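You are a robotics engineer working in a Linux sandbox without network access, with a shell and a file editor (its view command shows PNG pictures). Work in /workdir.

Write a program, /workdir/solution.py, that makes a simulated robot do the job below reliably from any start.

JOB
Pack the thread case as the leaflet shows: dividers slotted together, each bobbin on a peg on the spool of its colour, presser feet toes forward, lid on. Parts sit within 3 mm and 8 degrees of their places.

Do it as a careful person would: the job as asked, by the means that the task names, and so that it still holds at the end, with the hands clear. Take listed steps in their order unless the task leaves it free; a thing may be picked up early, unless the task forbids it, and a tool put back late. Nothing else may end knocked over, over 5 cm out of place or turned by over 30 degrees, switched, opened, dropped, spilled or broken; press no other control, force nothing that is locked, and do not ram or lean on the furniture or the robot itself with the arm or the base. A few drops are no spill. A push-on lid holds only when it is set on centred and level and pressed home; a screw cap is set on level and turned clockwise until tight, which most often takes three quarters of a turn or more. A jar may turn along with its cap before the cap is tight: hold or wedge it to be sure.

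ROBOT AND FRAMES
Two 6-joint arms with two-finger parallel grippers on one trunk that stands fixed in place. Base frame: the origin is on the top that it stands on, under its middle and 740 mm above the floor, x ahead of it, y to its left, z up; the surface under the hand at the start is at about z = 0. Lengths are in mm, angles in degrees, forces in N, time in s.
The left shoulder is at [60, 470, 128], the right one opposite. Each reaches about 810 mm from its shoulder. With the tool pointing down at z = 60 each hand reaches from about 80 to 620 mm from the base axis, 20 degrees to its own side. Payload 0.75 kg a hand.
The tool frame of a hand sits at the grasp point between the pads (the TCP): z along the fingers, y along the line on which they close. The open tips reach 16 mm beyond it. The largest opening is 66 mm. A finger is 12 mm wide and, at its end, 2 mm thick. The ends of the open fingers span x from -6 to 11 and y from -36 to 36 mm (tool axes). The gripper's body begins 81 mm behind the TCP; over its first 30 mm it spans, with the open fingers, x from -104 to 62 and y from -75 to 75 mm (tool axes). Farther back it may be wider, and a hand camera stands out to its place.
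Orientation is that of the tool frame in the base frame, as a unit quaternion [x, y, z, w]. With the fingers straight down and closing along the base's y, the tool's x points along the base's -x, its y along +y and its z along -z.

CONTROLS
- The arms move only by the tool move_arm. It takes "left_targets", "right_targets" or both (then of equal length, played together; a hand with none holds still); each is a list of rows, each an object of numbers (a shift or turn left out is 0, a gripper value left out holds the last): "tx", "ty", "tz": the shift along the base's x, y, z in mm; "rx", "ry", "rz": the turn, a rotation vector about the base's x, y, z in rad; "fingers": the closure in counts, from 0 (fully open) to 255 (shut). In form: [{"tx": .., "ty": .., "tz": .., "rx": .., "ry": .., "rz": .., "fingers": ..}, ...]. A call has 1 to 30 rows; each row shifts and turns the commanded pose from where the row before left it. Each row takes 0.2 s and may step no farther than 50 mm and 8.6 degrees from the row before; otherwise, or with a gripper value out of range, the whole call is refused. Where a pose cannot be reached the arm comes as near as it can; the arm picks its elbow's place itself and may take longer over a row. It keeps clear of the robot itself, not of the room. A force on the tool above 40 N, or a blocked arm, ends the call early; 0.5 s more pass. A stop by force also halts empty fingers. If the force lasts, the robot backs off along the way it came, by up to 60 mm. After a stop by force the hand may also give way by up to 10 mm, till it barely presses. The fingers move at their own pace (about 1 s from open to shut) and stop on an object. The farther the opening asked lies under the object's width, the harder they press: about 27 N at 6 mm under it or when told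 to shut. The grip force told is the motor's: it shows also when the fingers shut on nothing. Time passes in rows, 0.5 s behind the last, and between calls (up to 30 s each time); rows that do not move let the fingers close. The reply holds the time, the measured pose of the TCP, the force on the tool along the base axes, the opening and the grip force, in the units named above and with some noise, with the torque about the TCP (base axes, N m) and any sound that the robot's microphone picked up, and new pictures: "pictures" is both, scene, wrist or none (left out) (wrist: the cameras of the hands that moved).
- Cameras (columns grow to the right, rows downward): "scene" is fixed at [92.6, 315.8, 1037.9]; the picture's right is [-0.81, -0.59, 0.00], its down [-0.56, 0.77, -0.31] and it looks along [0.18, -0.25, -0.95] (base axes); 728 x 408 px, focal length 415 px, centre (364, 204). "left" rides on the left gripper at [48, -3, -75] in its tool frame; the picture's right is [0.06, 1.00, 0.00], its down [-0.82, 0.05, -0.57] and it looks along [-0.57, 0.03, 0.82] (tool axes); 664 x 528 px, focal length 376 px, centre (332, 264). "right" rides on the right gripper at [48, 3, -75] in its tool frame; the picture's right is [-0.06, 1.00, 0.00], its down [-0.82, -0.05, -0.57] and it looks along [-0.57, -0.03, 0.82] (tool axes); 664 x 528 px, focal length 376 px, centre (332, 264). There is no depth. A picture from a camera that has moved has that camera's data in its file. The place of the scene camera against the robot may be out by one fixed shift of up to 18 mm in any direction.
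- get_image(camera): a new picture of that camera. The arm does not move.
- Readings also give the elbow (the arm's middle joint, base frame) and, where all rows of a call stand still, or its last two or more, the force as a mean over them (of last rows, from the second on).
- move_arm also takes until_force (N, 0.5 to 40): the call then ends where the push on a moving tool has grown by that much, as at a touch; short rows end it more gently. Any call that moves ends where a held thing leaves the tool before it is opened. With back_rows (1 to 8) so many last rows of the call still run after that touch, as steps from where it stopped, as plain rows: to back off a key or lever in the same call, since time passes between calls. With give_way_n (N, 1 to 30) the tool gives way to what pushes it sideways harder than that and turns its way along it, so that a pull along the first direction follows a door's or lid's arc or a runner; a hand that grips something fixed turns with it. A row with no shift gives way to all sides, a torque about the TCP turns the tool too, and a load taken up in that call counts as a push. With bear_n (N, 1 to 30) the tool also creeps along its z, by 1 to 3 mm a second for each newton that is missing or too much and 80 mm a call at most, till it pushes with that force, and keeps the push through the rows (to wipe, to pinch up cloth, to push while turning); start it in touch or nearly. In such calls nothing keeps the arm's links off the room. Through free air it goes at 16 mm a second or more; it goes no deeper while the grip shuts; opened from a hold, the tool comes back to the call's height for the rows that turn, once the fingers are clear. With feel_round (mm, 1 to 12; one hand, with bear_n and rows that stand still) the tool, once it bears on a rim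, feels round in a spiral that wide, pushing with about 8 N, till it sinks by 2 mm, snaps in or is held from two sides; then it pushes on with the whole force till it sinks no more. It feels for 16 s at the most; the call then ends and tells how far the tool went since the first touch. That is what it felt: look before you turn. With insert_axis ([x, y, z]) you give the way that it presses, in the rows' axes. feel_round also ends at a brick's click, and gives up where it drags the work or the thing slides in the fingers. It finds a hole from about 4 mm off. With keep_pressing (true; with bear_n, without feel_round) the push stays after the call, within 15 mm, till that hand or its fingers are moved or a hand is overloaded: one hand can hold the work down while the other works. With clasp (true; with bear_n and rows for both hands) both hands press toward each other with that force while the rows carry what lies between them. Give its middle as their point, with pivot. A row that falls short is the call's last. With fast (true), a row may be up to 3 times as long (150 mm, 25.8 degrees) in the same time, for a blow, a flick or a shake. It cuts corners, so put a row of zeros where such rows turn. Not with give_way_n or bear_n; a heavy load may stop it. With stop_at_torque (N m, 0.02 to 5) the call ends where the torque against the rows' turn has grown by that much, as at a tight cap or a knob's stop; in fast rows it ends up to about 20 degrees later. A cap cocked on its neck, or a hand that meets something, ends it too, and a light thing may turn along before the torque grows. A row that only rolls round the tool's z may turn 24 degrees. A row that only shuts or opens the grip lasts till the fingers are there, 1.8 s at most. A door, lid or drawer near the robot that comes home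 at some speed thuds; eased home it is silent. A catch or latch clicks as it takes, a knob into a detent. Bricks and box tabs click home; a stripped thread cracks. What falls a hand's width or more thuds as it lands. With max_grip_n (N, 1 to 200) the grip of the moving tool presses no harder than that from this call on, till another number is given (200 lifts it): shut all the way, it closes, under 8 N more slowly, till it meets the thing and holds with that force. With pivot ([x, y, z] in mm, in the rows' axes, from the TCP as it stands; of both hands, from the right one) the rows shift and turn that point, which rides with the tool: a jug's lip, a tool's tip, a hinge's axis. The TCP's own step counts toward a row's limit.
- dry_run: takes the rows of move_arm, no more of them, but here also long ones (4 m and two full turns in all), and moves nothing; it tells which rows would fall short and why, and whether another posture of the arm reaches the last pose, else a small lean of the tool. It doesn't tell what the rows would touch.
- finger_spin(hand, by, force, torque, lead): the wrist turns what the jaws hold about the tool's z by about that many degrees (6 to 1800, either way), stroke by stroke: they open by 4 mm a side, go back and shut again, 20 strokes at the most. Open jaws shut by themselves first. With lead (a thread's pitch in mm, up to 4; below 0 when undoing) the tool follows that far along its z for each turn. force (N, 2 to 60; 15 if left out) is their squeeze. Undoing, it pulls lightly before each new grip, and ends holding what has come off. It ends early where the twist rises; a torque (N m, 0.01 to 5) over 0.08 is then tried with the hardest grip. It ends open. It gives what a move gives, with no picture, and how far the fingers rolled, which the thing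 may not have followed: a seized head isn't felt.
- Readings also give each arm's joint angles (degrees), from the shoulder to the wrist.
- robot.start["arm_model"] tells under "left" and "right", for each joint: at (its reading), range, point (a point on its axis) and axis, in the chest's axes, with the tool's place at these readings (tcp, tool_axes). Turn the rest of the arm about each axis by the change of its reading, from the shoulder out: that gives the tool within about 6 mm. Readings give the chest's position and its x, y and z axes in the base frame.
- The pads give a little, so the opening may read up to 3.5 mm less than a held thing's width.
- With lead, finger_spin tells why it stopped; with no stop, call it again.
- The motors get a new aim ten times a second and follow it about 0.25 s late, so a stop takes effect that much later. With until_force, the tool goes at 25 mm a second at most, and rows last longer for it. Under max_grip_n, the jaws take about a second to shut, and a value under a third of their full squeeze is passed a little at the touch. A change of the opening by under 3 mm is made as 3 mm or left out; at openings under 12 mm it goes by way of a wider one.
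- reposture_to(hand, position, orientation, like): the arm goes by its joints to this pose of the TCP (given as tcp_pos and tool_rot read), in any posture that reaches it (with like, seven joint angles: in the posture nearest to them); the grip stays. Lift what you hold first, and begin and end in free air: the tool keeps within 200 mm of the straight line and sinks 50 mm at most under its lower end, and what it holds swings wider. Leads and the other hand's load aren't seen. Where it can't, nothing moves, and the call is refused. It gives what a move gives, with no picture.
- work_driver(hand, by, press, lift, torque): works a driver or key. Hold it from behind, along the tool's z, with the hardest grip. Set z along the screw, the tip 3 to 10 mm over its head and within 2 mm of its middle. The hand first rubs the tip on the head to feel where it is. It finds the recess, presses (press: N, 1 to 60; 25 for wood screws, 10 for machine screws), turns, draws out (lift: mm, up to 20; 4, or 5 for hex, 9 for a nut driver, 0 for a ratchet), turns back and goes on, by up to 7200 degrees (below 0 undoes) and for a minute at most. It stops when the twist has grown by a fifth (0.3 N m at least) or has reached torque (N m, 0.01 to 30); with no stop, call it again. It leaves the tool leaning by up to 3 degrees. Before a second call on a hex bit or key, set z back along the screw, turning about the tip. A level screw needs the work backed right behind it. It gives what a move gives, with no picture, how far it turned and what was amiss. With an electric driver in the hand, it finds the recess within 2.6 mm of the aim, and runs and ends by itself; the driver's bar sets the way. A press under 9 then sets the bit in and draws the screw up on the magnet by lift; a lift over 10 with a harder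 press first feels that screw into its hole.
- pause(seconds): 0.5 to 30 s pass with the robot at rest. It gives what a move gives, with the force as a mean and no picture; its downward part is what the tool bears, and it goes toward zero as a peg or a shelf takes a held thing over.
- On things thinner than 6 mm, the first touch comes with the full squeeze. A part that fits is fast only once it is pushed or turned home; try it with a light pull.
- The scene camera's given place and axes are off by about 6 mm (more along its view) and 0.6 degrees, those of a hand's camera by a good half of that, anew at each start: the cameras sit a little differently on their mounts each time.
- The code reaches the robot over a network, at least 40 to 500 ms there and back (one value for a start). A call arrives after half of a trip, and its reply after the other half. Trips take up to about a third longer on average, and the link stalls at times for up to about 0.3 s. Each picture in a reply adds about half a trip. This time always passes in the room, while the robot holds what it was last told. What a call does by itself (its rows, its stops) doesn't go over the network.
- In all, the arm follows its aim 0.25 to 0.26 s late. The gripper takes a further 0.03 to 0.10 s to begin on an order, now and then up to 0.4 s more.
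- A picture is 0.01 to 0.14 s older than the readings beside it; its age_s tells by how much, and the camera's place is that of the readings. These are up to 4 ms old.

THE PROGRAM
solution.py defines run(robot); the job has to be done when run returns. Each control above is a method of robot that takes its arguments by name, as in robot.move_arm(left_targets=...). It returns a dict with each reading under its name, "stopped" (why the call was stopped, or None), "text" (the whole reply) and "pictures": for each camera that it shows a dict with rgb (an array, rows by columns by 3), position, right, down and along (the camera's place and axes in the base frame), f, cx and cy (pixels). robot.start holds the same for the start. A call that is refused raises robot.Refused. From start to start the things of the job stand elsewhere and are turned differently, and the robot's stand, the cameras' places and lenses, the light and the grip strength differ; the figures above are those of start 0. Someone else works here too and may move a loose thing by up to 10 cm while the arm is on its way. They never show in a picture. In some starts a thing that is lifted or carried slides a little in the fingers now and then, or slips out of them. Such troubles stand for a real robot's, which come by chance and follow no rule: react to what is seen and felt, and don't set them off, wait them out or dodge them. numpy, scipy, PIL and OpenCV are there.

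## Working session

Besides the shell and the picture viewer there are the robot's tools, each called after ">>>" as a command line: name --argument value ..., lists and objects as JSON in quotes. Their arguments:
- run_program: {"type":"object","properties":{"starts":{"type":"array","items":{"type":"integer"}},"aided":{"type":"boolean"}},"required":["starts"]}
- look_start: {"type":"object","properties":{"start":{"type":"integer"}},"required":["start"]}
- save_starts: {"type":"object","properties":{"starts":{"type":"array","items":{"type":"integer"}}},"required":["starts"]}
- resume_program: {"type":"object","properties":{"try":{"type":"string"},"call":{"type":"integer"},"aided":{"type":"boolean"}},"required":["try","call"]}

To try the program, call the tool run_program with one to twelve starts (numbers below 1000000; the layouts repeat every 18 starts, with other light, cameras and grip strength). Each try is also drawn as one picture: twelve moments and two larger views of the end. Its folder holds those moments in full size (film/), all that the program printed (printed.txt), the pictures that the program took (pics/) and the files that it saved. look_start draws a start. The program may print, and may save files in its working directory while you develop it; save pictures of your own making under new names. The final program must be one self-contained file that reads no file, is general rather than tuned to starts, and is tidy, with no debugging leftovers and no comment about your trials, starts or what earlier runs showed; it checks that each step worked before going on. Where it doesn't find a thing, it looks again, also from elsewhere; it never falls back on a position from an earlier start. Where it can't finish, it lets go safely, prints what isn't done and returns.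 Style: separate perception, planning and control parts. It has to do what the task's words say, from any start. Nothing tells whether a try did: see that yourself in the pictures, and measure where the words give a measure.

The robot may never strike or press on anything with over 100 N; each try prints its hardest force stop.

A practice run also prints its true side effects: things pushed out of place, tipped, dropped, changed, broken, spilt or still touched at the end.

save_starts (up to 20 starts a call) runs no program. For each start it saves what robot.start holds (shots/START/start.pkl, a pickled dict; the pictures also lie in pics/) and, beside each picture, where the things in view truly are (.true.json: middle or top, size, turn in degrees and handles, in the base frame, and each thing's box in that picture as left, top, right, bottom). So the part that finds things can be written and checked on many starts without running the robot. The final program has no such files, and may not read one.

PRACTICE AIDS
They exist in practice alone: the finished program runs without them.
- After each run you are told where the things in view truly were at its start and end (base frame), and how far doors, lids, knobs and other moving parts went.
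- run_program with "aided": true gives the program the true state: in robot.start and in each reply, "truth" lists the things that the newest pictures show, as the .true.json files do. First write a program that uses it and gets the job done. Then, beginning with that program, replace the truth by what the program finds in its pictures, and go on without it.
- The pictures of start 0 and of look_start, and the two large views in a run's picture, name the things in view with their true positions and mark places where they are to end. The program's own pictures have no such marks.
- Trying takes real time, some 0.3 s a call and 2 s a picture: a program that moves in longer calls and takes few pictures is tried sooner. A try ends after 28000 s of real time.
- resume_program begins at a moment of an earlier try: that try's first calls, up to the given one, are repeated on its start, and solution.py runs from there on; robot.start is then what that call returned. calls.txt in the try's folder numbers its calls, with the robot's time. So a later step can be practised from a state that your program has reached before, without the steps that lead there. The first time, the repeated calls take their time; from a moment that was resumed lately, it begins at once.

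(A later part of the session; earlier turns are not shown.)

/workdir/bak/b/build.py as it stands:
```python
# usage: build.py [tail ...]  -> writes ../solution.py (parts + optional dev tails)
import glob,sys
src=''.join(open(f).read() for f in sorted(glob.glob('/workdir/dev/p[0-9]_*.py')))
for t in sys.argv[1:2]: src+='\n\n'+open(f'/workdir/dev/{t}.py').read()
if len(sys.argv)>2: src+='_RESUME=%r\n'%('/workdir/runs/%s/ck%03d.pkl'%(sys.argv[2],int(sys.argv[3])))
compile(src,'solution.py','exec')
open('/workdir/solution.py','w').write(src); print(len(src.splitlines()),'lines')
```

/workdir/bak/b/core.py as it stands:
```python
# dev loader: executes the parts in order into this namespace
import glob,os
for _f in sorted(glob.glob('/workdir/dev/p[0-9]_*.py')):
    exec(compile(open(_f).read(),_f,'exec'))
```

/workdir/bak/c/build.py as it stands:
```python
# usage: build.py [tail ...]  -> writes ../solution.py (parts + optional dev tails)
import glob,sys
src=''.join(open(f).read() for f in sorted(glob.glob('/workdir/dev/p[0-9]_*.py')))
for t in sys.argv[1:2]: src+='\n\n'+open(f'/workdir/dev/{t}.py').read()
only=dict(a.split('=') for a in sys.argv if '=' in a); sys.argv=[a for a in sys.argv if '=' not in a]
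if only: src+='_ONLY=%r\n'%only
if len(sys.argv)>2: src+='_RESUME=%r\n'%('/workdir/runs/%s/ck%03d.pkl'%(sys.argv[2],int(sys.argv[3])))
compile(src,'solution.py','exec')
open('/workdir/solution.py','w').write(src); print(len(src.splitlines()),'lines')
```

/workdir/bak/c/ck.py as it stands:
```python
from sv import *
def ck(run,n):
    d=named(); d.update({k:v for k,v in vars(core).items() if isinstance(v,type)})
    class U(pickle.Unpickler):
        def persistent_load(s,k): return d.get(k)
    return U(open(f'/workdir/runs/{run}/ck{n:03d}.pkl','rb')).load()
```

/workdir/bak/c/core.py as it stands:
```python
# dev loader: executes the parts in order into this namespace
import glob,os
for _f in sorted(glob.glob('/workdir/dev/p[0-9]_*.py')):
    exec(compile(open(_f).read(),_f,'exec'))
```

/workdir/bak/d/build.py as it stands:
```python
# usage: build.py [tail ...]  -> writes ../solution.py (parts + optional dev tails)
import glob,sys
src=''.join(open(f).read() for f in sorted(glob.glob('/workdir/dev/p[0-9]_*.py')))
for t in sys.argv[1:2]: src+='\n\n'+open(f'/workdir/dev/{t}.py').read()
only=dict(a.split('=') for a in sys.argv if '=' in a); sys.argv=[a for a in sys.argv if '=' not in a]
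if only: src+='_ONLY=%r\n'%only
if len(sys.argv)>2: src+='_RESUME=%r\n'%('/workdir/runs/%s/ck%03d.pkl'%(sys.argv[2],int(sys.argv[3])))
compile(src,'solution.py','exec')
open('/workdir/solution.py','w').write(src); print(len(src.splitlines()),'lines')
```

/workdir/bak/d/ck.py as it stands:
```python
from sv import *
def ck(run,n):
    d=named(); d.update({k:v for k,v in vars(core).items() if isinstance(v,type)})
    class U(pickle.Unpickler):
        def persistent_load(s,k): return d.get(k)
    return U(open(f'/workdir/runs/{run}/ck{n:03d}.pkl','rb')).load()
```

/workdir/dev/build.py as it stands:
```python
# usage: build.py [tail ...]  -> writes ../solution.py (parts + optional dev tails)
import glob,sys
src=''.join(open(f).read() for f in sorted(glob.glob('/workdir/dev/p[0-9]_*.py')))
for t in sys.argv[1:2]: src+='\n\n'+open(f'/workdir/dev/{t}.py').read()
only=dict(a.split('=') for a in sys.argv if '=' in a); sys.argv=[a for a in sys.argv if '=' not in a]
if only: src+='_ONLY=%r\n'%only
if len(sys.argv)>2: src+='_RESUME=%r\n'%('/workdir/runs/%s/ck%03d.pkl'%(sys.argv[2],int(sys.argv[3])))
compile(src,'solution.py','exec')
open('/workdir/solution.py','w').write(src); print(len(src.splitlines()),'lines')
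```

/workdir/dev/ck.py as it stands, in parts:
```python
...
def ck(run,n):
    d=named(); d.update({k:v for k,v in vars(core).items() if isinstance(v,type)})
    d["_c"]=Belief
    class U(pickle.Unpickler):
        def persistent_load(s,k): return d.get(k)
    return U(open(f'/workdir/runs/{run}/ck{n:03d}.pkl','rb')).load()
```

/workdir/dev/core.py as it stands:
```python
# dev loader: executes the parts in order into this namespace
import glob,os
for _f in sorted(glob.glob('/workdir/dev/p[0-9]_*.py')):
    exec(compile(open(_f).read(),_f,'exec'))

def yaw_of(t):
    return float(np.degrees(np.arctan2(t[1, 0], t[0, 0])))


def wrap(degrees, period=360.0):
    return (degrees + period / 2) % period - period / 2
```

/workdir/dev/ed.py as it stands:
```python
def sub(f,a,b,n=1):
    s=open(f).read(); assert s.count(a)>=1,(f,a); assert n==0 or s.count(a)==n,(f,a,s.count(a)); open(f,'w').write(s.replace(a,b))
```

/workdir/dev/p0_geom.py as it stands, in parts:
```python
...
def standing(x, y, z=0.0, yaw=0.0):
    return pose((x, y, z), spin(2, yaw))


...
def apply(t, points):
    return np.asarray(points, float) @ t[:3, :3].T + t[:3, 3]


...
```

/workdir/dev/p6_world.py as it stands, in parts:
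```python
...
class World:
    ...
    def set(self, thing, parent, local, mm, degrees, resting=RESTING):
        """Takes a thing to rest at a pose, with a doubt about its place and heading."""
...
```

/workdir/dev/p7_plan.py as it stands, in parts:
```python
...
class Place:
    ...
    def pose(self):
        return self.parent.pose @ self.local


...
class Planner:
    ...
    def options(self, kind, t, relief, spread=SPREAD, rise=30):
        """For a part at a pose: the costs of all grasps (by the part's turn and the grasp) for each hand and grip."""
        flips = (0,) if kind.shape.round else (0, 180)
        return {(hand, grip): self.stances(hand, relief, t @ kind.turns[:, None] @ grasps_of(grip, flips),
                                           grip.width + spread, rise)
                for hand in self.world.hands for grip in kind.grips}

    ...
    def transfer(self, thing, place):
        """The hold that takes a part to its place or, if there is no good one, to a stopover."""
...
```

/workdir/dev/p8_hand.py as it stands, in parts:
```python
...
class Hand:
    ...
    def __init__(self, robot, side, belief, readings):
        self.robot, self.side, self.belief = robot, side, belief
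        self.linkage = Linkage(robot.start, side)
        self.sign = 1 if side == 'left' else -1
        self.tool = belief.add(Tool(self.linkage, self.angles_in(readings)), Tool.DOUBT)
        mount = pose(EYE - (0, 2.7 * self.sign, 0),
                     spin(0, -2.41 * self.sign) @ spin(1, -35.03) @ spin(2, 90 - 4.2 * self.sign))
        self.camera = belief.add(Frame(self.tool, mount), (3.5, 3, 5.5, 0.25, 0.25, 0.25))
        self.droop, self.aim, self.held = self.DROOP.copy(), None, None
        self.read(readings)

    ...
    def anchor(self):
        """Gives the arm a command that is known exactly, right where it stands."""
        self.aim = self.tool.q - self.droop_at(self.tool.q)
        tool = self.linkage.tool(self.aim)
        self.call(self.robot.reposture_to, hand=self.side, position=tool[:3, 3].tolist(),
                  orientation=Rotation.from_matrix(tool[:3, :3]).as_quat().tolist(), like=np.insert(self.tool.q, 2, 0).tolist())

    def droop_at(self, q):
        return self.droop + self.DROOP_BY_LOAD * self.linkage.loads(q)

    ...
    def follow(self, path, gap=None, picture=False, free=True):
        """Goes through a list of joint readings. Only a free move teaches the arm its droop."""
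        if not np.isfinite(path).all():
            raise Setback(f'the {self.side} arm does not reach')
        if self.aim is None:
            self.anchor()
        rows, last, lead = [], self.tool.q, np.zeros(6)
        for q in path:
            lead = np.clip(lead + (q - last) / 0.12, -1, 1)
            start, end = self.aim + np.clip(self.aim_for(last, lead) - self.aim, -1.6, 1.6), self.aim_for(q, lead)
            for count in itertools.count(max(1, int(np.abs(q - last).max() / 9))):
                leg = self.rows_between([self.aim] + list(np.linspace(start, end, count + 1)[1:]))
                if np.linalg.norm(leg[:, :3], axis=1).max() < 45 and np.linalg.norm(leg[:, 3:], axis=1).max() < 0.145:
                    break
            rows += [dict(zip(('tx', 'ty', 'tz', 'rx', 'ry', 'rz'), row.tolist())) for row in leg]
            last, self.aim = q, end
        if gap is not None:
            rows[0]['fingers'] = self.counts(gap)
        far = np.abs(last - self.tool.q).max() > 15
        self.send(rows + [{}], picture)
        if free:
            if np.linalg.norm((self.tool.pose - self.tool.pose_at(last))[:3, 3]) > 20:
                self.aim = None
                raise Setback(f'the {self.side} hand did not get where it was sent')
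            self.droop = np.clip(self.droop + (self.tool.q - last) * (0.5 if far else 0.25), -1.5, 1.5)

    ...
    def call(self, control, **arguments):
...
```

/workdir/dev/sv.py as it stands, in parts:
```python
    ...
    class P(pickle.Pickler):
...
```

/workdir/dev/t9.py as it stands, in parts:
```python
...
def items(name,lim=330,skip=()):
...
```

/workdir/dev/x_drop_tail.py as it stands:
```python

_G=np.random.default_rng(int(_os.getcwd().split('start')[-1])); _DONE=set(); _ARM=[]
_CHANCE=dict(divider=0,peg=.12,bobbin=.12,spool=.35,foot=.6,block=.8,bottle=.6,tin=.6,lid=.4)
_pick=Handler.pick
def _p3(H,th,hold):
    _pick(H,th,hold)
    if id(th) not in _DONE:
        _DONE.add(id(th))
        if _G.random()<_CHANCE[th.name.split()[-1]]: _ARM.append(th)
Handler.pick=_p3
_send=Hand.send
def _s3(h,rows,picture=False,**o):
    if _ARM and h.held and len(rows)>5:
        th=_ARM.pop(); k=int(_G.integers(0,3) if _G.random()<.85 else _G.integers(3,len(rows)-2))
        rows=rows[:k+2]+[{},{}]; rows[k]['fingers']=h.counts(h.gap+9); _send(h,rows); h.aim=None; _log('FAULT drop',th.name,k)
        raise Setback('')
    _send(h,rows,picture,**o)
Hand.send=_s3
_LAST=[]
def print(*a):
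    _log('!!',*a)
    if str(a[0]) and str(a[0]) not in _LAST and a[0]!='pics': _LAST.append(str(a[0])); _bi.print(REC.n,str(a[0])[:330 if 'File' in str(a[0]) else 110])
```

```bash
cd /workdir/dev; cat > t.py <<'E'
from ed import sub
sub('x_drop_tail.py',"h.aim=None;","h.anchored=False;")
sub('p8_hand.py',"""        self.droop, self.aim, self.held = self.DROOP.copy(), None, None
""","""        self.droop, self.aim, self.anchored, self.held = self.DROOP.copy(), None, False, None
""")
sub('p8_hand.py','''        """Gives the arm a command that is known exactly, right where it stands."""
        self.aim = self.tool.q - self.droop_at(self.tool.q)
        tool = self.linkage.tool(self.aim)
        self.call(self.robot.reposture_to, hand=self.side, position=tool[:3, 3].tolist(),
                  orientation=Rotation.from_matrix(tool[:3, :3]).as_quat().tolist(), like=np.insert(self.tool.q, 2, 0).tolist())
''','''        """Gives the arm a command that is known exactly, right where it stands. Till that works, a guess has to do."""
        self.aim = self.tool.q - self.droop_at(self.tool.q)
        tool = self.linkage.tool(self.aim)
        with contextlib.suppress(Setback):
            self.call(self.robot.reposture_to, hand=self.side, like=np.insert(self.tool.q, 2, 0).tolist(),
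                      position=tool[:3, 3].tolist(), orientation=Rotation.from_matrix(tool[:3, :3]).as_quat().tolist())
            self.anchored = True
''')
sub('p8_hand.py',"        if self.aim is None:\n","        if not self.anchored:\n")
sub('p8_hand.py',"self.aim = None","self.anchored = False",2)
E
python t.py; grep -n "\.aim\b" p9_job.py sim.py x_*.py | head; cat x_rec.py x_drop_tail.py > x_drop.py; python build.py x_drop
```

```text
p9_job.py:164:        return self.off()[:2] - self.aim()
p9_job.py:218:            self.hand.glide(self.goal(ground - 2.5, self.aim() + lead), 5, free=False)
p9_job.py:227:            self.hand.glide(self.goal(ground + 3.5, self.aim() + lead), free=False)
sim.py:27:            h=O('pole',None); h.L=Linkage(st,side); h.q=np.delete(st[side+'_joint angles'],2); h.cmd=h.L.tool(h.q); h.aim=h.q.copy(); h.gap=65.9; h.held=None; h.err=g.normal(size=6)*(.5,.3,.5,1.2,2,2)
x_fine.py:10:        aim=h.aim+dq; leg=h.rows_between(list(np.linspace(h.aim,aim,n+1))); h.aim=aim
x_guard.py:5:    h.follow([h.tool.angles(heading((260,-250,230),48,0))]); here=h.linkage.tool(h.aim)
x_survey.py:8:        h.follow([q],picture=pic); MV.append((h.side,q0,q,h.aim.copy(),h.tool.q.copy()))
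2719 lines
```

>>> run_program --starts '[184,186,187,189,192,195,196,197]' --aided true

```text
start 184: the program ran to its end; ended at 1129 s after 441 calls; force stops 0; side effects: none; picture: runs/036_start184/film.png
truly, at the start (base frame, mm): thread case middle [240.0, -12.0, 15.0], turned -8.0 degrees; long divider middle [446.0, 199.0, 22.0], turned -97.0 degrees; short divider middle [366.0, 209.0, 22.0], turned -97.0 degrees; short divider middle [406.0, 204.0, 22.0], turned -97.0 degrees; red spool middle [191.0, 367.0, 29.0], turned 121.0 degrees; bobbin peg middle [344.0, -202.0, 19.0], turned -120.0 degrees; red bobbin middle [257.0, 161.0, 30.0], turned -101.0 degrees; teal spool middle [347.0, -141.0, 29.0], turned 11.0 degrees; bobbin peg middle [401.0, -4.0, 19.0], turned 40.0 degrees; teal bobbin middle [279.0, 274.0, 30.0], turned -101.0 degrees; purple spool middle [184.0, 164.0, 29.0], turned -175.0 degrees; bobbin peg middle [168.0, -144.0, 19.0], turned -151.0 degrees; purple bobbin middle [268.0, 218.0, 30.0], turned -101.0 degrees; foot block middle [257.0, -287.0, 19.0], turned -76.0 degrees; gold presser foot middle [393.0, -85.0, 19.0], turned -126.0 degrees; white presser foot middle [83.0, -169.0, 19.0], turned -147.0 degrees
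truly, at the end (base frame, mm): thread case middle [239.0, -12.0, 15.0], turned -8.0 degrees; long divider middle [239.0, -12.0, 18.0], turned 171.0 degrees; short divider middle [206.0, -7.0, 18.0], turned 81.0 degrees; short divider middle [273.0, -16.0, 18.0], turned -98.0 degrees; red spool middle [178.0, 28.0, 35.0], turned 83.0 degrees; bobbin peg middle [245.0, 19.0, 67.0], turned -99.0 degrees; red bobbin middle [179.0, 28.0, 79.0], turned -113.0 degrees; teal spool middle [245.0, 19.0, 35.0], turned 33.0 degrees; teal bobbin middle [260.0, 288.0, 20.0], turned -155.0 degrees; purple spool middle [310.0, 10.0, 35.0], turned -173.0 degrees; bobbin peg middle [310.0, 10.0, 67.0], turned -158.0 degrees; purple bobbin middle [267.0, 218.0, 30.0], turned -101.0 degrees; foot block middle [257.0, -287.0, 19.0], turned -76.0 degrees; gold presser foot middle [393.0, -85.0, 19.0], turned -126.0 degrees; white presser foot middle [83.0, -169.0, 19.0], turned -147.0 degrees; black presser foot middle [262.0, -169.0, 19.0], turned -172.0 degrees
269 the teal bobbin is not to be found
440 the teal bobbin could not be put in its place
441 Not in place: teal bobbin, purple bobbin, foot block, oil bottle, pin tin, gold foot, white foot, black foot,

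start 186: the program ran to its end; ended at 1467 s after 609 calls; force stops 0; side effects: none; picture: runs/036_start186/film.png
truly, at the start (base frame, mm): thread case middle [330.0, -3.0, 15.0], turned -89.0 degrees; long divider middle [484.0, 234.0, 22.0], turned -103.0 degrees; short divider middle [406.0, 252.0, 22.0], turned -103.0 degrees; short divider middle [445.0, 243.0, 22.0], turned -103.0 degrees; red spool middle [634.0, 256.0, 29.0], turned -45.0 degrees; bobbin peg middle [521.0, 99.0, 19.0], turned -124.0 degrees; red bobbin middle [276.0, 195.0, 30.0], turned -78.0 degrees; teal spool middle [45.0, 197.0, 29.0], turned -89.0 degrees; bobbin peg middle [181.0, 38.0, 19.0], turned -58.0 degrees; teal bobbin middle [252.0, 309.0, 30.0], turned -78.0 degrees; purple spool middle [103.0, 26.0, 29.0], turned 146.0 degrees; bobbin peg middle [318.0, -280.0, 19.0], turned 117.0 degrees; purple bobbin middle [264.0, 252.0, 30.0], turned -78.0 degrees; foot block middle [389.0, -236.0, 19.0], turned -90.0 degrees; gold presser foot middle [213.0, -111.0, 19.0], turned 114.0 degrees; white presser foot middle [147.0, -48.0, 19.0], turned -62.0 degrees
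truly, at the end (base frame, mm): thread case middle [332.0, -5.0, 15.0], turned -89.0 degrees; long divider middle [332.0, -5.0, 18.0], turned -89.0 degrees; short divider middle [331.0, 29.0, 18.0], turned -179.0 degrees; short divider middle [333.0, -39.0, 18.0], turned 1.0 degrees; red spool middle [363.0, 63.0, 35.0], turned -74.0 degrees; red bobbin middle [362.0, 62.0, 79.0], turned -73.0 degrees; teal spool middle [364.0, -4.0, 35.0], turned 33.0 degrees; teal bobbin middle [364.0, -5.0, 79.0], turned -28.0 degrees; purple spool middle [366.0, -72.0, 35.0], turned 118.0 degrees; purple bobbin middle [366.0, -72.0, 79.0], turned -15.0 degrees; foot block middle [305.0, -5.0, 25.0], turned -89.0 degrees; gold presser foot middle [304.0, 14.0, 53.0], turned -91.0 degrees; white presser foot middle [304.0, -5.0, 53.0], turned -89.0 degrees; black presser foot middle [305.0, -23.0, 53.0], turned -88.0 degrees; oil bottle middle [299.0, 60.0, 45.0], turned -60.0 degrees; pin tin middle [302.0, -74.0, 29.0], turned -154.0 degrees
276 the purple bobbin does not go home
303 the foot block is not where it was
344 the oil bottle does not go home
397 the pin tin is not to be found
609 The thread case is packed.

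start 187: the program ran to its end; ended at 1311 s after 593 calls; force stops 0; side effects: none; picture: runs/036_start187/film.png
truly, at the start (base frame, mm): thread case middle [302.0, 35.0, 15.0], turned 180.0 degrees; long divider middle [471.0, 375.0, 22.0], turned -94.0 degrees; short divider middle [391.0, 380.0, 22.0], turned -94.0 degrees; short divider middle [431.0, 378.0, 22.0], turned -94.0 degrees; red spool middle [395.0, 253.0, 29.0], turned -85.0 degrees; bobbin peg middle [489.0, -106.0, 19.0], turned 76.0 degrees; red bobbin middle [303.0, 264.0, 30.0], turned -68.0 degrees; teal spool middle [297.0, 180.0, 29.0], turned 42.0 degrees; bobbin peg middle [633.0, 311.0, 19.0], turned -44.0 degrees; teal bobbin middle [260.0, 372.0, 30.0], turned -68.0 degrees; purple spool middle [275.0, 499.0, 29.0], turned -106.0 degrees; bobbin peg middle [420.0, 150.0, 19.0], turned 4.0 degrees; purple bobbin middle [282.0, 318.0, 30.0], turned -68.0 degrees; foot block middle [329.0, -103.0, 19.0], turned 174.0 degrees; gold presser foot middle [414.0, -116.0, 19.0], turned 1.0 degrees; white presser foot middle [203.0, -180.0, 19.0], turned -172.0 degrees
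truly, at the end (base frame, mm): thread case middle [302.0, 33.0, 15.0], turned 180.0 degrees; long divider middle [303.0, 32.0, 18.0], turned 180.0 degrees; short divider middle [337.0, 32.0, 18.0], turned -90.0 degrees; short divider middle [268.0, 33.0, 18.0], turned 90.0 degrees; red spool middle [369.0, 1.0, 35.0], turned 20.0 degrees; red bobbin middle [369.0, 2.0, 79.0], turned 16.0 degrees; teal spool middle [302.0, 1.0, 35.0], turned 28.0 degrees; teal bobbin middle [303.0, 1.0, 79.0], turned -32.0 degrees; purple spool middle [236.0, 1.0, 35.0], turned -153.0 degrees; purple bobbin middle [236.0, 1.0, 79.0], turned -105.0 degrees; foot block middle [303.0, 62.0, 25.0], turned 180.0 degrees; gold presser foot middle [322.0, 63.0, 53.0], turned 180.0 degrees; white presser foot middle [304.0, 62.0, 53.0], turned -179.0 degrees; black presser foot middle [284.0, 61.0, 53.0], turned -180.0 degrees; oil bottle middle [370.0, 64.0, 45.0], turned 19.0 degrees; pin tin middle [235.0, 64.0, 29.0], turned 138.0 degrees
230 the peg does not go home
249 the peg is not where it was
355 the left arm stopped: stopped in row 6 (left hand): the held thing left the tool; the commanded pose is now th
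432 the pin tin is not to be found
462 the gold foot cannot be set down as it is held
593 The thread case is packed.

start 189: the program ran to its end; ended at 1169 s after 480 calls; force stops 0; side effects: none; picture: runs/036_start189/film.png
truly, at the start (base frame, mm): thread case middle [348.0, 50.0, 15.0], turned -90.0 degrees; long divider middle [501.0, 332.0, 22.0], turned -80.0 degrees; short divider middle [422.0, 318.0, 22.0], turned -80.0 degrees; short divider middle [461.0, 325.0, 22.0], turned -80.0 degrees; red spool middle [112.0, 187.0, 29.0], turned 73.0 degrees; bobbin peg middle [459.0, -71.0, 19.0], turned 68.0 degrees; red bobbin middle [268.0, 252.0, 30.0], turned -90.0 degrees; teal spool middle [353.0, 328.0, 29.0], turned -78.0 degrees; bobbin peg middle [173.0, 117.0, 19.0], turned 145.0 degrees; teal bobbin middle [268.0, 368.0, 30.0], turned -90.0 degrees; purple spool middle [172.0, 347.0, 29.0], turned 157.0 degrees; bobbin peg middle [444.0, 194.0, 19.0], turned -42.0 degrees; purple bobbin middle [268.0, 310.0, 30.0], turned -90.0 degrees; foot block middle [307.0, -256.0, 19.0], turned -67.0 degrees; gold presser foot middle [247.0, 85.0, 19.0], turned -178.0 degrees; white presser foot middle [334.0, 213.0, 19.0], turned 178.0 degrees
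truly, at the end (base frame, mm): thread case middle [350.0, 46.0, 15.0], turned -90.0 degrees; long divider middle [350.0, 46.0, 18.0], turned -90.0 degrees; short divider middle [350.0, 13.0, 18.0], turned 180.0 degrees; short divider middle [350.0, 81.0, 18.0], turned -180.0 degrees; red spool middle [381.0, 113.0, 35.0], turned 102.0 degrees; red bobbin middle [382.0, 113.0, 79.0], turned -90.0 degrees; teal spool middle [382.0, 46.0, 35.0], turned -104.0 degrees; teal bobbin middle [382.0, 46.0, 79.0], turned -59.0 degrees; purple spool middle [381.0, -21.0, 35.0], turned -95.0 degrees; purple bobbin middle [382.0, -21.0, 79.0], turned -6.0 degrees; foot block middle [321.0, 47.0, 25.0], turned 91.0 degrees; gold presser foot middle [320.0, 66.0, 53.0], turned -90.0 degrees; white presser foot middle [321.0, 47.0, 53.0], turned -88.0 degrees; black presser foot middle [321.0, 29.0, 53.0], turned -89.0 degrees; oil bottle middle [317.0, 114.0, 45.0], turned -170.0 degrees; pin tin middle [318.0, -22.0, 29.0], turned 162.0 degrees
270 the foot block is not where it was
480 The thread case is packed.

start 192: the program ran to its end; ended at 1873 s after 629 calls; force stops 0; side effects: none; picture: runs/036_start192/film.png
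truly, at the start (base frame, mm): thread case middle [357.0, -47.0, 15.0], turned -78.0 degrees; long divider middle [496.0, 272.0, 22.0], turned -102.0 degrees; short divider middle [418.0, 289.0, 22.0], turned -102.0 degrees; short divider middle [457.0, 280.0, 22.0], turned -102.0 degrees; red spool middle [239.0, 248.0, 29.0], turned -14.0 degrees; bobbin peg middle [477.0, -198.0, 19.0], turned -80.0 degrees; red bobbin middle [136.0, 124.0, 30.0], turned -93.0 degrees; teal spool middle [215.0, -68.0, 29.0], turned 21.0 degrees; bobbin peg middle [289.0, 107.0, 19.0], turned -169.0 degrees; teal bobbin middle [142.0, 240.0, 30.0], turned -93.0 degrees; purple spool middle [273.0, 328.0, 29.0], turned 80.0 degrees; bobbin peg middle [425.0, -228.0, 19.0], turned 149.0 degrees; purple bobbin middle [139.0, 182.0, 30.0], turned -93.0 degrees; foot block middle [184.0, -351.0, 19.0], turned -11.0 degrees; gold presser foot middle [267.0, -418.0, 19.0], turned -169.0 degrees; white presser foot middle [146.0, -28.0, 19.0], turned 5.0 degrees
truly, at the end (base frame, mm): thread case middle [357.0, -48.0, 15.0], turned -78.0 degrees; long divider middle [358.0, -48.0, 18.0], turned 102.0 degrees; short divider middle [365.0, -82.0, 18.0], turned -168.0 degrees; short divider middle [351.0, -14.0, 18.0], turned -168.0 degrees; red spool middle [341.0, -119.0, 35.0], turned 138.0 degrees; bobbin peg middle [328.0, -55.0, 67.0], turned -53.0 degrees; red bobbin middle [341.0, -119.0, 79.0], turned -139.0 degrees; teal spool middle [328.0, -55.0, 35.0], turned -13.0 degrees; bobbin peg middle [314.0, 11.0, 67.0], turned -170.0 degrees; teal bobbin middle [328.0, -55.0, 79.0], turned -177.0 degrees; purple spool middle [314.0, 11.0, 35.0], turned 57.0 degrees; bobbin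 peg middle [341.0, -119.0, 67.0], turned 166.0 degrees; purple bobbin middle [313.0, 11.0, 79.0], turned -14.0 degrees; foot block middle [385.0, -42.0, 25.0], turned 102.0 degrees; gold presser foot middle [425.0, -671.0, 5.0], turned -80.0 degrees; white presser foot middle [146.0, -28.0, 19.0], turned 5.0 degrees
123 the case is not where it was
357 the teal spool is not where it was
471 no way to take the gold foot to its place
514 the gold foot is not to be found
628 the gold foot could not be put in its place
629 Not in place: gold foot, white foot, black foot, lid

start 195: the program ran to its end; ended at 1186 s after 362 calls; force stops 0; side effects: none; picture: runs/036_start195/film.png
truly, at the start (base frame, mm): thread case middle [348.0, -50.0, 15.0], turned -90.0 degrees; long divider middle [493.0, 253.0, 22.0], turned -87.0 degrees; short divider middle [413.0, 249.0, 22.0], turned -87.0 degrees; short divider middle [453.0, 251.0, 22.0], turned -87.0 degrees; red spool middle [144.0, -32.0, 29.0], turned 54.0 degrees; bobbin peg middle [366.0, -229.0, 19.0], turned -52.0 degrees; red bobbin middle [160.0, 144.0, 30.0], turned -99.0 degrees; teal spool middle [335.0, 192.0, 29.0], turned -118.0 degrees; bobbin peg middle [422.0, 126.0, 19.0], turned -132.0 degrees; teal bobbin middle [178.0, 258.0, 30.0], turned -99.0 degrees; purple spool middle [319.0, 295.0, 29.0], turned 55.0 degrees; bobbin peg middle [492.0, -184.0, 19.0], turned 74.0 degrees; purple bobbin middle [169.0, 201.0, 30.0], turned -99.0 degrees; foot block middle [269.0, -389.0, 19.0], turned 137.0 degrees; gold presser foot middle [310.0, -269.0, 19.0], turned 110.0 degrees; white presser foot middle [354.0, -184.0, 19.0], turned -105.0 degrees
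truly, at the end (base frame, mm): thread case middle [348.0, -49.0, 15.0], turned -90.0 degrees; long divider middle [348.0, -49.0, 18.0], turned -90.0 degrees; short divider middle [348.0, -83.0, 18.0], turned 0.0 degrees; short divider middle [348.0, -15.0, 18.0], turned 0.0 degrees; red spool middle [379.0, 17.0, 35.0], turned 27.0 degrees; bobbin peg middle [380.0, -117.0, 67.0], turned -37.0 degrees; red bobbin middle [160.0, 144.0, 30.0], turned -99.0 degrees; teal spool middle [379.0, -50.0, 35.0], turned 108.0 degrees; bobbin peg middle [537.0, 105.0, 11.0], turned -1.0 degrees; teal bobbin middle [178.0, 258.0, 30.0], turned -99.0 degrees; purple spool middle [380.0, -117.0, 35.0], turned -78.0 degrees; bobbin peg middle [379.0, -50.0, 67.0], turned 150.0 degrees; purple bobbin middle [169.0, 201.0, 30.0], turned -99.0 degrees; foot block middle [269.0, -389.0, 19.0], turned 137.0 degrees; gold presser foot middle [310.0, -269.0, 19.0], turned 110.0 degrees; white presser foot middle [354.0, -184.0, 19.0], turned -105.0 degrees
153 the purple spool is not where it was
250 the peg is not to be found
260 no finger gets behind the peg
361 the peg could not be put in its place
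362 Not in place: peg, red bobbin, teal bobbin, purple bobbin, foot block, oil bottle, pin tin, gold foot, white f

start 196: the program ran to its end; ended at 1289 s after 541 calls; force stops 0; side effects: none; picture: runs/036_start196/film.png
truly, at the start (base frame, mm): thread case middle [308.0, 84.0, 15.0], turned -79.0 degrees; long divider middle [525.0, 344.0, 22.0], turned -93.0 degrees; short divider middle [445.0, 349.0, 22.0], turned -93.0 degrees; short divider middle [485.0, 346.0, 22.0], turned -93.0 degrees; red spool middle [262.0, 507.0, 29.0], turned 32.0 degrees; bobbin peg middle [151.0, 109.0, 19.0], turned -156.0 degrees; red bobbin middle [220.0, 268.0, 30.0], turned -101.0 degrees; teal spool middle [380.0, 255.0, 29.0], turned -175.0 degrees; bobbin peg middle [274.0, -168.0, 19.0], turned -82.0 degrees; teal bobbin middle [241.0, 382.0, 30.0], turned -101.0 degrees; purple spool middle [64.0, 218.0, 29.0], turned -6.0 degrees; bobbin peg middle [221.0, -127.0, 19.0], turned 76.0 degrees; purple bobbin middle [231.0, 325.0, 30.0], turned -101.0 degrees; foot block middle [204.0, -224.0, 19.0], turned -92.0 degrees; gold presser foot middle [281.0, -322.0, 19.0], turned 162.0 degrees; white presser foot middle [227.0, -327.0, 19.0], turned -31.0 degrees
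truly, at the end (base frame, mm): thread case middle [310.0, 83.0, 15.0], turned -79.0 degrees; long divider middle [311.0, 83.0, 18.0], turned -79.0 degrees; short divider middle [317.0, 50.0, 18.0], turned -169.0 degrees; short divider middle [304.0, 116.0, 18.0], turned -169.0 degrees; red spool middle [327.0, 156.0, 35.0], turned -29.0 degrees; bobbin peg middle [341.0, 90.0, 67.0], turned -130.0 degrees; red bobbin middle [328.0, 155.0, 79.0], turned -94.0 degrees; teal spool middle [341.0, 90.0, 35.0], turned -178.0 degrees; bobbin peg middle [355.0, 23.0, 67.0], turned 16.0 degrees; teal bobbin middle [342.0, 90.0, 79.0], turned -124.0 degrees; purple spool middle [355.0, 23.0, 35.0], turned 50.0 degrees; bobbin peg middle [328.0, 155.0, 67.0], turned 102.0 degrees; purple bobbin middle [355.0, 23.0, 79.0], turned -45.0 degrees; foot block middle [282.0, 78.0, 25.0], turned -78.0 degrees; gold presser foot middle [278.0, 96.0, 53.0], turned -78.0 degrees; white presser foot middle [311.0, -43.0, 5.0], turned 64.0 degrees
117 the teal spool is not where it was
463 no way to take the white foot to its place
540 the white foot could not be put in its place
541 Not in place: white foot, black foot, lid

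start 197: the program ran to its end; ended at 2539 s after 696 calls; force stops 0; side effects: none; picture: runs/036_start197/film.png
truly, at the start (base frame, mm): thread case middle [263.0, 13.0, 15.0], turned 90.0 degrees; long divider middle [428.0, 296.0, 22.0], turned -102.0 degrees; short divider middle [350.0, 313.0, 22.0], turned -102.0 degrees; short divider middle [389.0, 305.0, 22.0], turned -102.0 degrees; red spool middle [158.0, 253.0, 29.0], turned 4.0 degrees; bobbin peg middle [63.0, 145.0, 19.0], turned -8.0 degrees; red bobbin middle [259.0, 211.0, 30.0], turned -76.0 degrees; teal spool middle [318.0, 454.0, 29.0], turned 59.0 degrees; bobbin peg middle [285.0, -137.0, 19.0], turned -73.0 degrees; teal bobbin middle [232.0, 324.0, 30.0], turned -76.0 degrees; purple spool middle [564.0, 311.0, 29.0], turned 135.0 degrees; bobbin peg middle [456.0, 144.0, 19.0], turned 36.0 degrees; purple bobbin middle [246.0, 267.0, 30.0], turned -76.0 degrees; foot block middle [76.0, -310.0, 19.0], turned 69.0 degrees; gold presser foot middle [148.0, -112.0, 19.0], turned -135.0 degrees; white presser foot middle [288.0, -251.0, 19.0], turned -110.0 degrees
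truly, at the end (base frame, mm): thread case middle [262.0, 12.0, 15.0], turned 90.0 degrees; long divider middle [262.0, 12.0, 18.0], turned -90.0 degrees; short divider middle [261.0, 46.0, 18.0], turned 180.0 degrees; short divider middle [262.0, -23.0, 18.0], turned 180.0 degrees; red spool middle [231.0, -56.0, 35.0], turned 50.0 degrees; bobbin peg middle [231.0, 12.0, 67.0], turned 8.0 degrees; red bobbin middle [231.0, -56.0, 79.0], turned -16.0 degrees; teal spool middle [230.0, 12.0, 35.0], turned -3.0 degrees; bobbin peg middle [231.0, -56.0, 67.0], turned 176.0 degrees; teal bobbin middle [230.0, 12.0, 79.0], turned -105.0 degrees; purple spool middle [230.0, 79.0, 35.0], turned 92.0 degrees; bobbin peg middle [231.0, 79.0, 67.0], turned 6.0 degrees; purple bobbin middle [231.0, 79.0, 79.0], turned -90.0 degrees; foot block middle [291.0, 12.0, 25.0], turned -90.0 degrees; gold presser foot middle [291.0, -7.0, 53.0], turned 90.0 degrees; white presser foot middle [291.0, 12.0, 53.0], turned 90.0 degrees
378 the oil bottle is not to be found
480 the right arm stopped: stopped in row 5 (right hand): the held thing left the tool; the commanded pose is now 
492 no way to take the black foot to its place
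530 the black foot is not to be found
553 the left arm stopped: out of reach
654 the black foot is not where it was
695 the black foot could not be put in its place
696 Not in place: black foot, lid
```

```bash
cd /workdir/dev; python build.py; grep -c "FAULT drop" ../runs/036*/log.txt | tr '\n' ' '; grep -h "FAULT drop" ../runs/036*/log.txt | awk '{print $(NF-1)}' | sort | uniq -c | tr '\n' ' '; echo; grep -n "FAULT drop" ../runs/036_start196/log.txt; ./lg 036_start196 455 540 | grep -v "g miss" | head -70
```

```text
2538 lines
../runs/036_start184/log.txt:2 ../runs/036_start186/log.txt:3 ../runs/036_start187/log.txt:7 ../runs/036_start189/log.txt:7 ../runs/036_start192/log.txt:8 ../runs/036_start195/log.txt:3 ../runs/036_start196/log.txt:6 ../runs/036_start197/log.txt:6       5 block       4 bobbin       2 bottle       9 foot       1 lid       5 peg      13 spool       3 tin 
166:128 FAULT drop teal spool 1
223:172 FAULT drop peg 3
432:312 FAULT drop foot block 1
473:354 FAULT drop oil bottle 2
543:425 FAULT drop gold foot 1
580:455 FAULT drop white foot 1
455 FAULT drop white foot 1
455 !! 
458 find white foot 1 .89 [(.89, 205, -316, 93)]
459 find white foot 1 .89 [(.89, 206, -317, 93)]
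463 !! no way to take the white foot to its place
467 find white foot 1 1.02 [(1.02, 252, -307, 93)]
468 find white foot 1 .94 [(.94, 253, -306, 93)]
472 !! no way to take the white foot to its place
476 find white foot 1 1.05 [(1.05, 288, -280, 93)]
477 find white foot 1 .96 [(.96, 288, -280, 93)]
481 !! no way to take the white foot to its place
485 find white foot 1 1.12 [(1.12, 284, -224, 93)]
486 find white foot 1 .85 [(.85, 285, -224, 93)]
490 !! no way to take the white foot to its place
494 find white foot 1 1.06 [(1.06, 291, -159, 93)]
495 find white foot 1 .87 [(.87, 292, -160, 93)]
499 !! no way to take the white foot to its place
503 find white foot 1 1.04 [(1.04, 300, -102, 93)]
504 find white foot 1 .85 [(.85, 300, -102, 93)]
508 !! no way to take the white foot to its place
512 find white foot 1 1.04 [(1.04, 309, -135, 93)]
513 find white foot 1 .90 [(.9, 309, -136, 93)]
517 !! no way to take the white foot to its place
521 find white foot 1 .99 [(.99, 314, -191, 93)]
522 find white foot 1 .94 [(.94, 322, -187, 93)]
526 !! no way to take the white foot to its place
530 find white foot 1 1.10 [(1.1, 306, -124, 93)]
531 find white foot 1 .80 [(.8, 307, -125, 93)]
535 !! no way to take the white foot to its place
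539 find white foot 1 .90 [(.9, 310, -64, 93)]
540 find white foot 1 .80 [(.8, 310, -64, 93)]
540 !! the white foot could not be put in its place
```

```bash
cd /workdir/dev; grep -n "class Grip" -A200 p2_parts.py | cut -d- -f2- | head -170
```

```text
103:class Grip:
    """Where the pads press on a part, by what yaw from its y axis they close, and how wide it is there.

    A grip across corners is not square: it will do to move the part on the table, but not to fit it.
    """

    def __init__(self, point, yaw, width, cost=0.0):
        self.point, self.yaw, self.width, self.cost = np.array(point, float), yaw, width, cost
        self.square = yaw % 90 == 0


class Kind:
    """A sort of part: its shape, its symmetry, the ways it can lie and the ways to hold it.

    Its lips are the heights over its seat at which it may catch. It is captive if the seat holds it on all sides.
    """

    def __init__(self, shape, folds=1, tumbles=(), grips=(), force=15.0, lips=(), captive=False, mass=0.0):
        self.shape, self.grips, self.force, self.lips, self.captive = shape, grips, force, lips, captive
        self.turns = np.array([standing(0, 0, 0, yaw) for yaw in np.arange(0, 360, 15 if shape.round else 360 / folds)])
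        self.mark, self.loads, self.rests, self.mass = shape, [[]], [np.eye(4)], mass
        for axis, angle in tumbles:
            turn = spin(axis, angle)
            self.rests.append(pose(np.r_[-(turn @ shape.middle)[:2], -(shape.hull @ turn[2]).min()], turn))
        low, high = shape.hull.min(0), shape.hull.max(0)
        self.sole = np.array([low, (*high[:2], 0)]) * (not shape.round)
        self.long = shape.radius > 50
        self.skin = lattice(np.c_[low, high], 15) if self.long else shape.hull


def divider_kind(shape, offsets):
    grips = [Grip((s * x, 0, 14), 0, 4, x / 40) for x in offsets for s in ((-1, 1) if x else (1,))]
    return Kind(shape, 2, [(0, 90), (0, 180)], grips, force=27, lips=[23, 11.5], captive=True)


def spool_kind(colour):
    return Kind(spool_shape(colour), 1, [(1, 90), (1, 180)], [Grip((0, 0, 38), 0, 43.5), Grip((0, 0, 46), 0, 43.5, 0.6)])


def bobbin_kind(colour):
    grips = [Grip((0, 0, 4), 0, 25), Grip((0, 0, 6.5), 0, 25, 0.5)]
    return Kind(bobbin_shape(colour), 1, [(1, 90)], grips, force=20, lips=[14], captive=True)


def foot_kind(colour):
    grips = [Grip((0, 5.4, z), yaw, width, cost) for z, cost in ((20, 0), (27, 0.3), (33, 0.8))
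             for yaw, width in ((90, 7.7), (0, 10.8))]
    for side in (-1, 1):
        grips += [Grip((0, 5.4, 20), 45 * side, 13.1, 4), Grip((3.7 * side, 5.4, 19), 0, 10.8, 2)]
    return Kind(foot_shape(colour), 1, [(1, 93), (1, -93), (0, -101), (0, 119)], grips, force=25, lips=[10], captive=True)


POLE = Kind(Shape(cones=[(0, 8, 52, 52, BLACK), (8, 600, 34, 34, BLACK)]))
ARM_BASE = Kind(Shape(cones=[(0, 22, 108, 108, BLACK), (22, 170, 86, 86, BLACK)]))
BACK_WALL = Kind(Shape([((x, x + 200), (186, 260), (0, 600), PLASTER) for x in range(-800, 800, 200)]))
NEXT_WORKPLACE = Kind(Shape([((555, 1000), (-600, 0), (0, 60), TABLE)]
                            + [((555, 1000), (0, 3), (z, z + 77), PAPER, SLANT) for z in range(0, 308, 77)]))
CASE = Kind(case_shape())
LEAFLET = Kind(leaflet_shape())
RACK = Kind(rack_shape(), 2)
BOBBIN_STRIP = Kind(Shape([((-83, 83), (-25.5, 25.5), (0, 16), darker(OAK, 0.93))]), 2)
PEG_STRIP = Kind(Shape([((-82, 82), (-27.7, 27.7), (0, 26), OAK)]), 2)
LONG_DIVIDER = divider_kind(divider_shape(98.5, (-WALL, WALL), 1), (0, 18, 55, 78))
SHORT_DIVIDER = divider_kind(divider_shape(59.5, (0,), -1), (16, 25, 42))
DIVIDERS = LONG_DIVIDER, SHORT_DIVIDER
SPOOLS = {'red': spool_kind(RED), 'teal': spool_kind(TEAL), 'purple': spool_kind(PURPLE)}
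BOBBINS = {'red': bobbin_kind(RED), 'teal': bobbin_kind(TEAL), 'purple': bobbin_kind(PURPLE)}
FEET = {'gold': foot_kind(GOLD), 'white': foot_kind(STEEL), 'black': foot_kind(BLACK)}
PEG = Kind(peg_shape(), 1, [(1, 66), (1, 90), (1, 120)], [Grip((0, 0, 23.7), 0, 21)], force=20, lips=[16], captive=True)
OIL = Kind(oil_shape(), 1, [(1, 90)], [Grip((0, 0, 35), 0, 42), Grip((0, 0, 41), 0, 42, 0.6)], force=10)
TIN = Kind(tin_shape(), 1, [(1, 90), (1, 180)], [Grip((0, 0, 32), 0, 46), Grip((0, 0, 39), 0, 46, 0.6)])
BLOCK = Kind(block_shape(), 2, [(0, 90), (1, 90), (0, 180)],
             [Grip((0, 0, 31), 0, 46), Grip((0, 0, 31), 90, 59, 0.4), Grip((0, 0, 34), 90, 59, 0.8),
              Grip((0, 0, 16), 0, 46, 5)], force=20, lips=[23])
HANDLE = ((-36, 36), (-7.8, 7.8), (73, 97.7), BLACK)
LID = Kind(Shape([((-107.8, 107.8), (-68.6, 68.6), (0, 73), GLASS), HANDLE]), 2, (), [Grip((0, 0, 83), 0, 16)],
           force=27, lips=[7.5], mass=0.55)
LID.mark = Shape([HANDLE])

RACK_SLOTS = [standing(0, y, 10) for y in (-40, 0, 40)]
BOBBIN_POSTS = [standing(x, 0, 24) for x in (-58, 0, 58)]
RACK.loads = [[(kind.shape, slot) for kind, slot in zip((SHORT_DIVIDER, SHORT_DIVIDER, LONG_DIVIDER), RACK_SLOTS)]]
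BOBBIN_STRIP.loads = [[(kind.shape, BOBBIN_POSTS[i - first]) for i, kind in enumerate(BOBBINS.values())] for first in range(3)]
SEATS = [(RACK, RACK_SLOTS, (LONG_DIVIDER, SHORT_DIVIDER)),
         (BOBBIN_STRIP, BOBBIN_POSTS, tuple(BOBBINS.values())),
         (PEG_STRIP, [standing(x, 0, 10) for x in (-56, 0, 56)], (PEG,))]
```

```bash
cd /workdir/dev; cat ck.py; ls ../runs/036_start196/ck*; cat > t.py <<'E'
from ck import *
import core,time
globals().update(vars(core))
import glob
n=int(sorted(glob.glob('/workdir/runs/036_start196/ck*'))[-1][-7:-4])
J=ck('036_start196',n); W=J.world; P=J.planner; th=J.feet[1]
for r in (1,2,3,4):
  for yaw in (64,154):
    W.set(th,W.table,standing(290,-220,0,yaw)@th.kind.rests[r],1,1)
    relief=P.relief(th); takes=P.options(th.kind,th.pose,relief)
    print(r,yaw,'table z %.1f'%W.table.pose[2,3],apply(th.pose,th.kind.shape.hull)[:,2].min().round(1),[(h.side[0],g.point.tolist(),g.yaw,round(c.min(),1),int(np.isfinite(c).sum())) for (h,g),c in takes.items() if np.isfinite(c).any()])
    t=time.time(); print('  ->',P.transfer(th,th.place).cost,time.time()-t)
E
python t.py
```

```text
from sv import *
def ck(run,n):
    d=named(); d.update({k:v for k,v in vars(core).items() if isinstance(v,type)})
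    d["_c"]=Belief
    class U(pickle.Unpickler):
        def persistent_load(s,k): return d.get(k)
    return U(open(f'/workdir/runs/{run}/ck{n:03d}.pkl','rb')).load()
../runs/036_start196/ck022.pkl
../runs/036_start196/ck045.pkl
../runs/036_start196/ck064.pkl
../runs/036_start196/ck082.pkl
../runs/036_start196/ck115.pkl
../runs/036_start196/ck148.pkl
../runs/036_start196/ck165.pkl
../runs/036_start196/ck213.pkl
../runs/036_start196/ck233.pkl
../runs/036_start196/ck249.pkl
../runs/036_start196/ck266.pkl
../runs/036_start196/ck285.pkl
../runs/036_start196/ck304.pkl
../runs/036_start196/ck343.pkl
../runs/036_start196/ck397.pkl
../runs/036_start196/ck419.pkl
../runs/036_start196/ck446.pkl
1 64 table z -1.7 -0.8 [('r', [-3.7, 5.4, 19.0], 0, np.float64(5.3), 7)]Traceback (most recent call last):
  File "/workdir/dev/t.py", line 12, in <module>
    t=time.time(); print('  ->',P.transfer(th,th.place).cost,time.time()-t)
                                ~~~~~~~~~~^^^^^^^^^^^^^
  File "/workdir/dev/p7_plan.py", line 190, in transfer
    takes, leaves = self.options(kind, thing.pose, relief), self.options_at(kind, place, relief)
                                                            ~~~~~~~~~~~~~~~^^^^^^^^^^^^^^^^^^^^^
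  File "/workdir/dev/p7_plan.py", line 148, in options_at
    options = self.options(kind, place.pose, relief, 5, place.hover)
                                 ^^^^^^^^^^
AttributeError: 'NoneType' object has no attribute 'pose'
```

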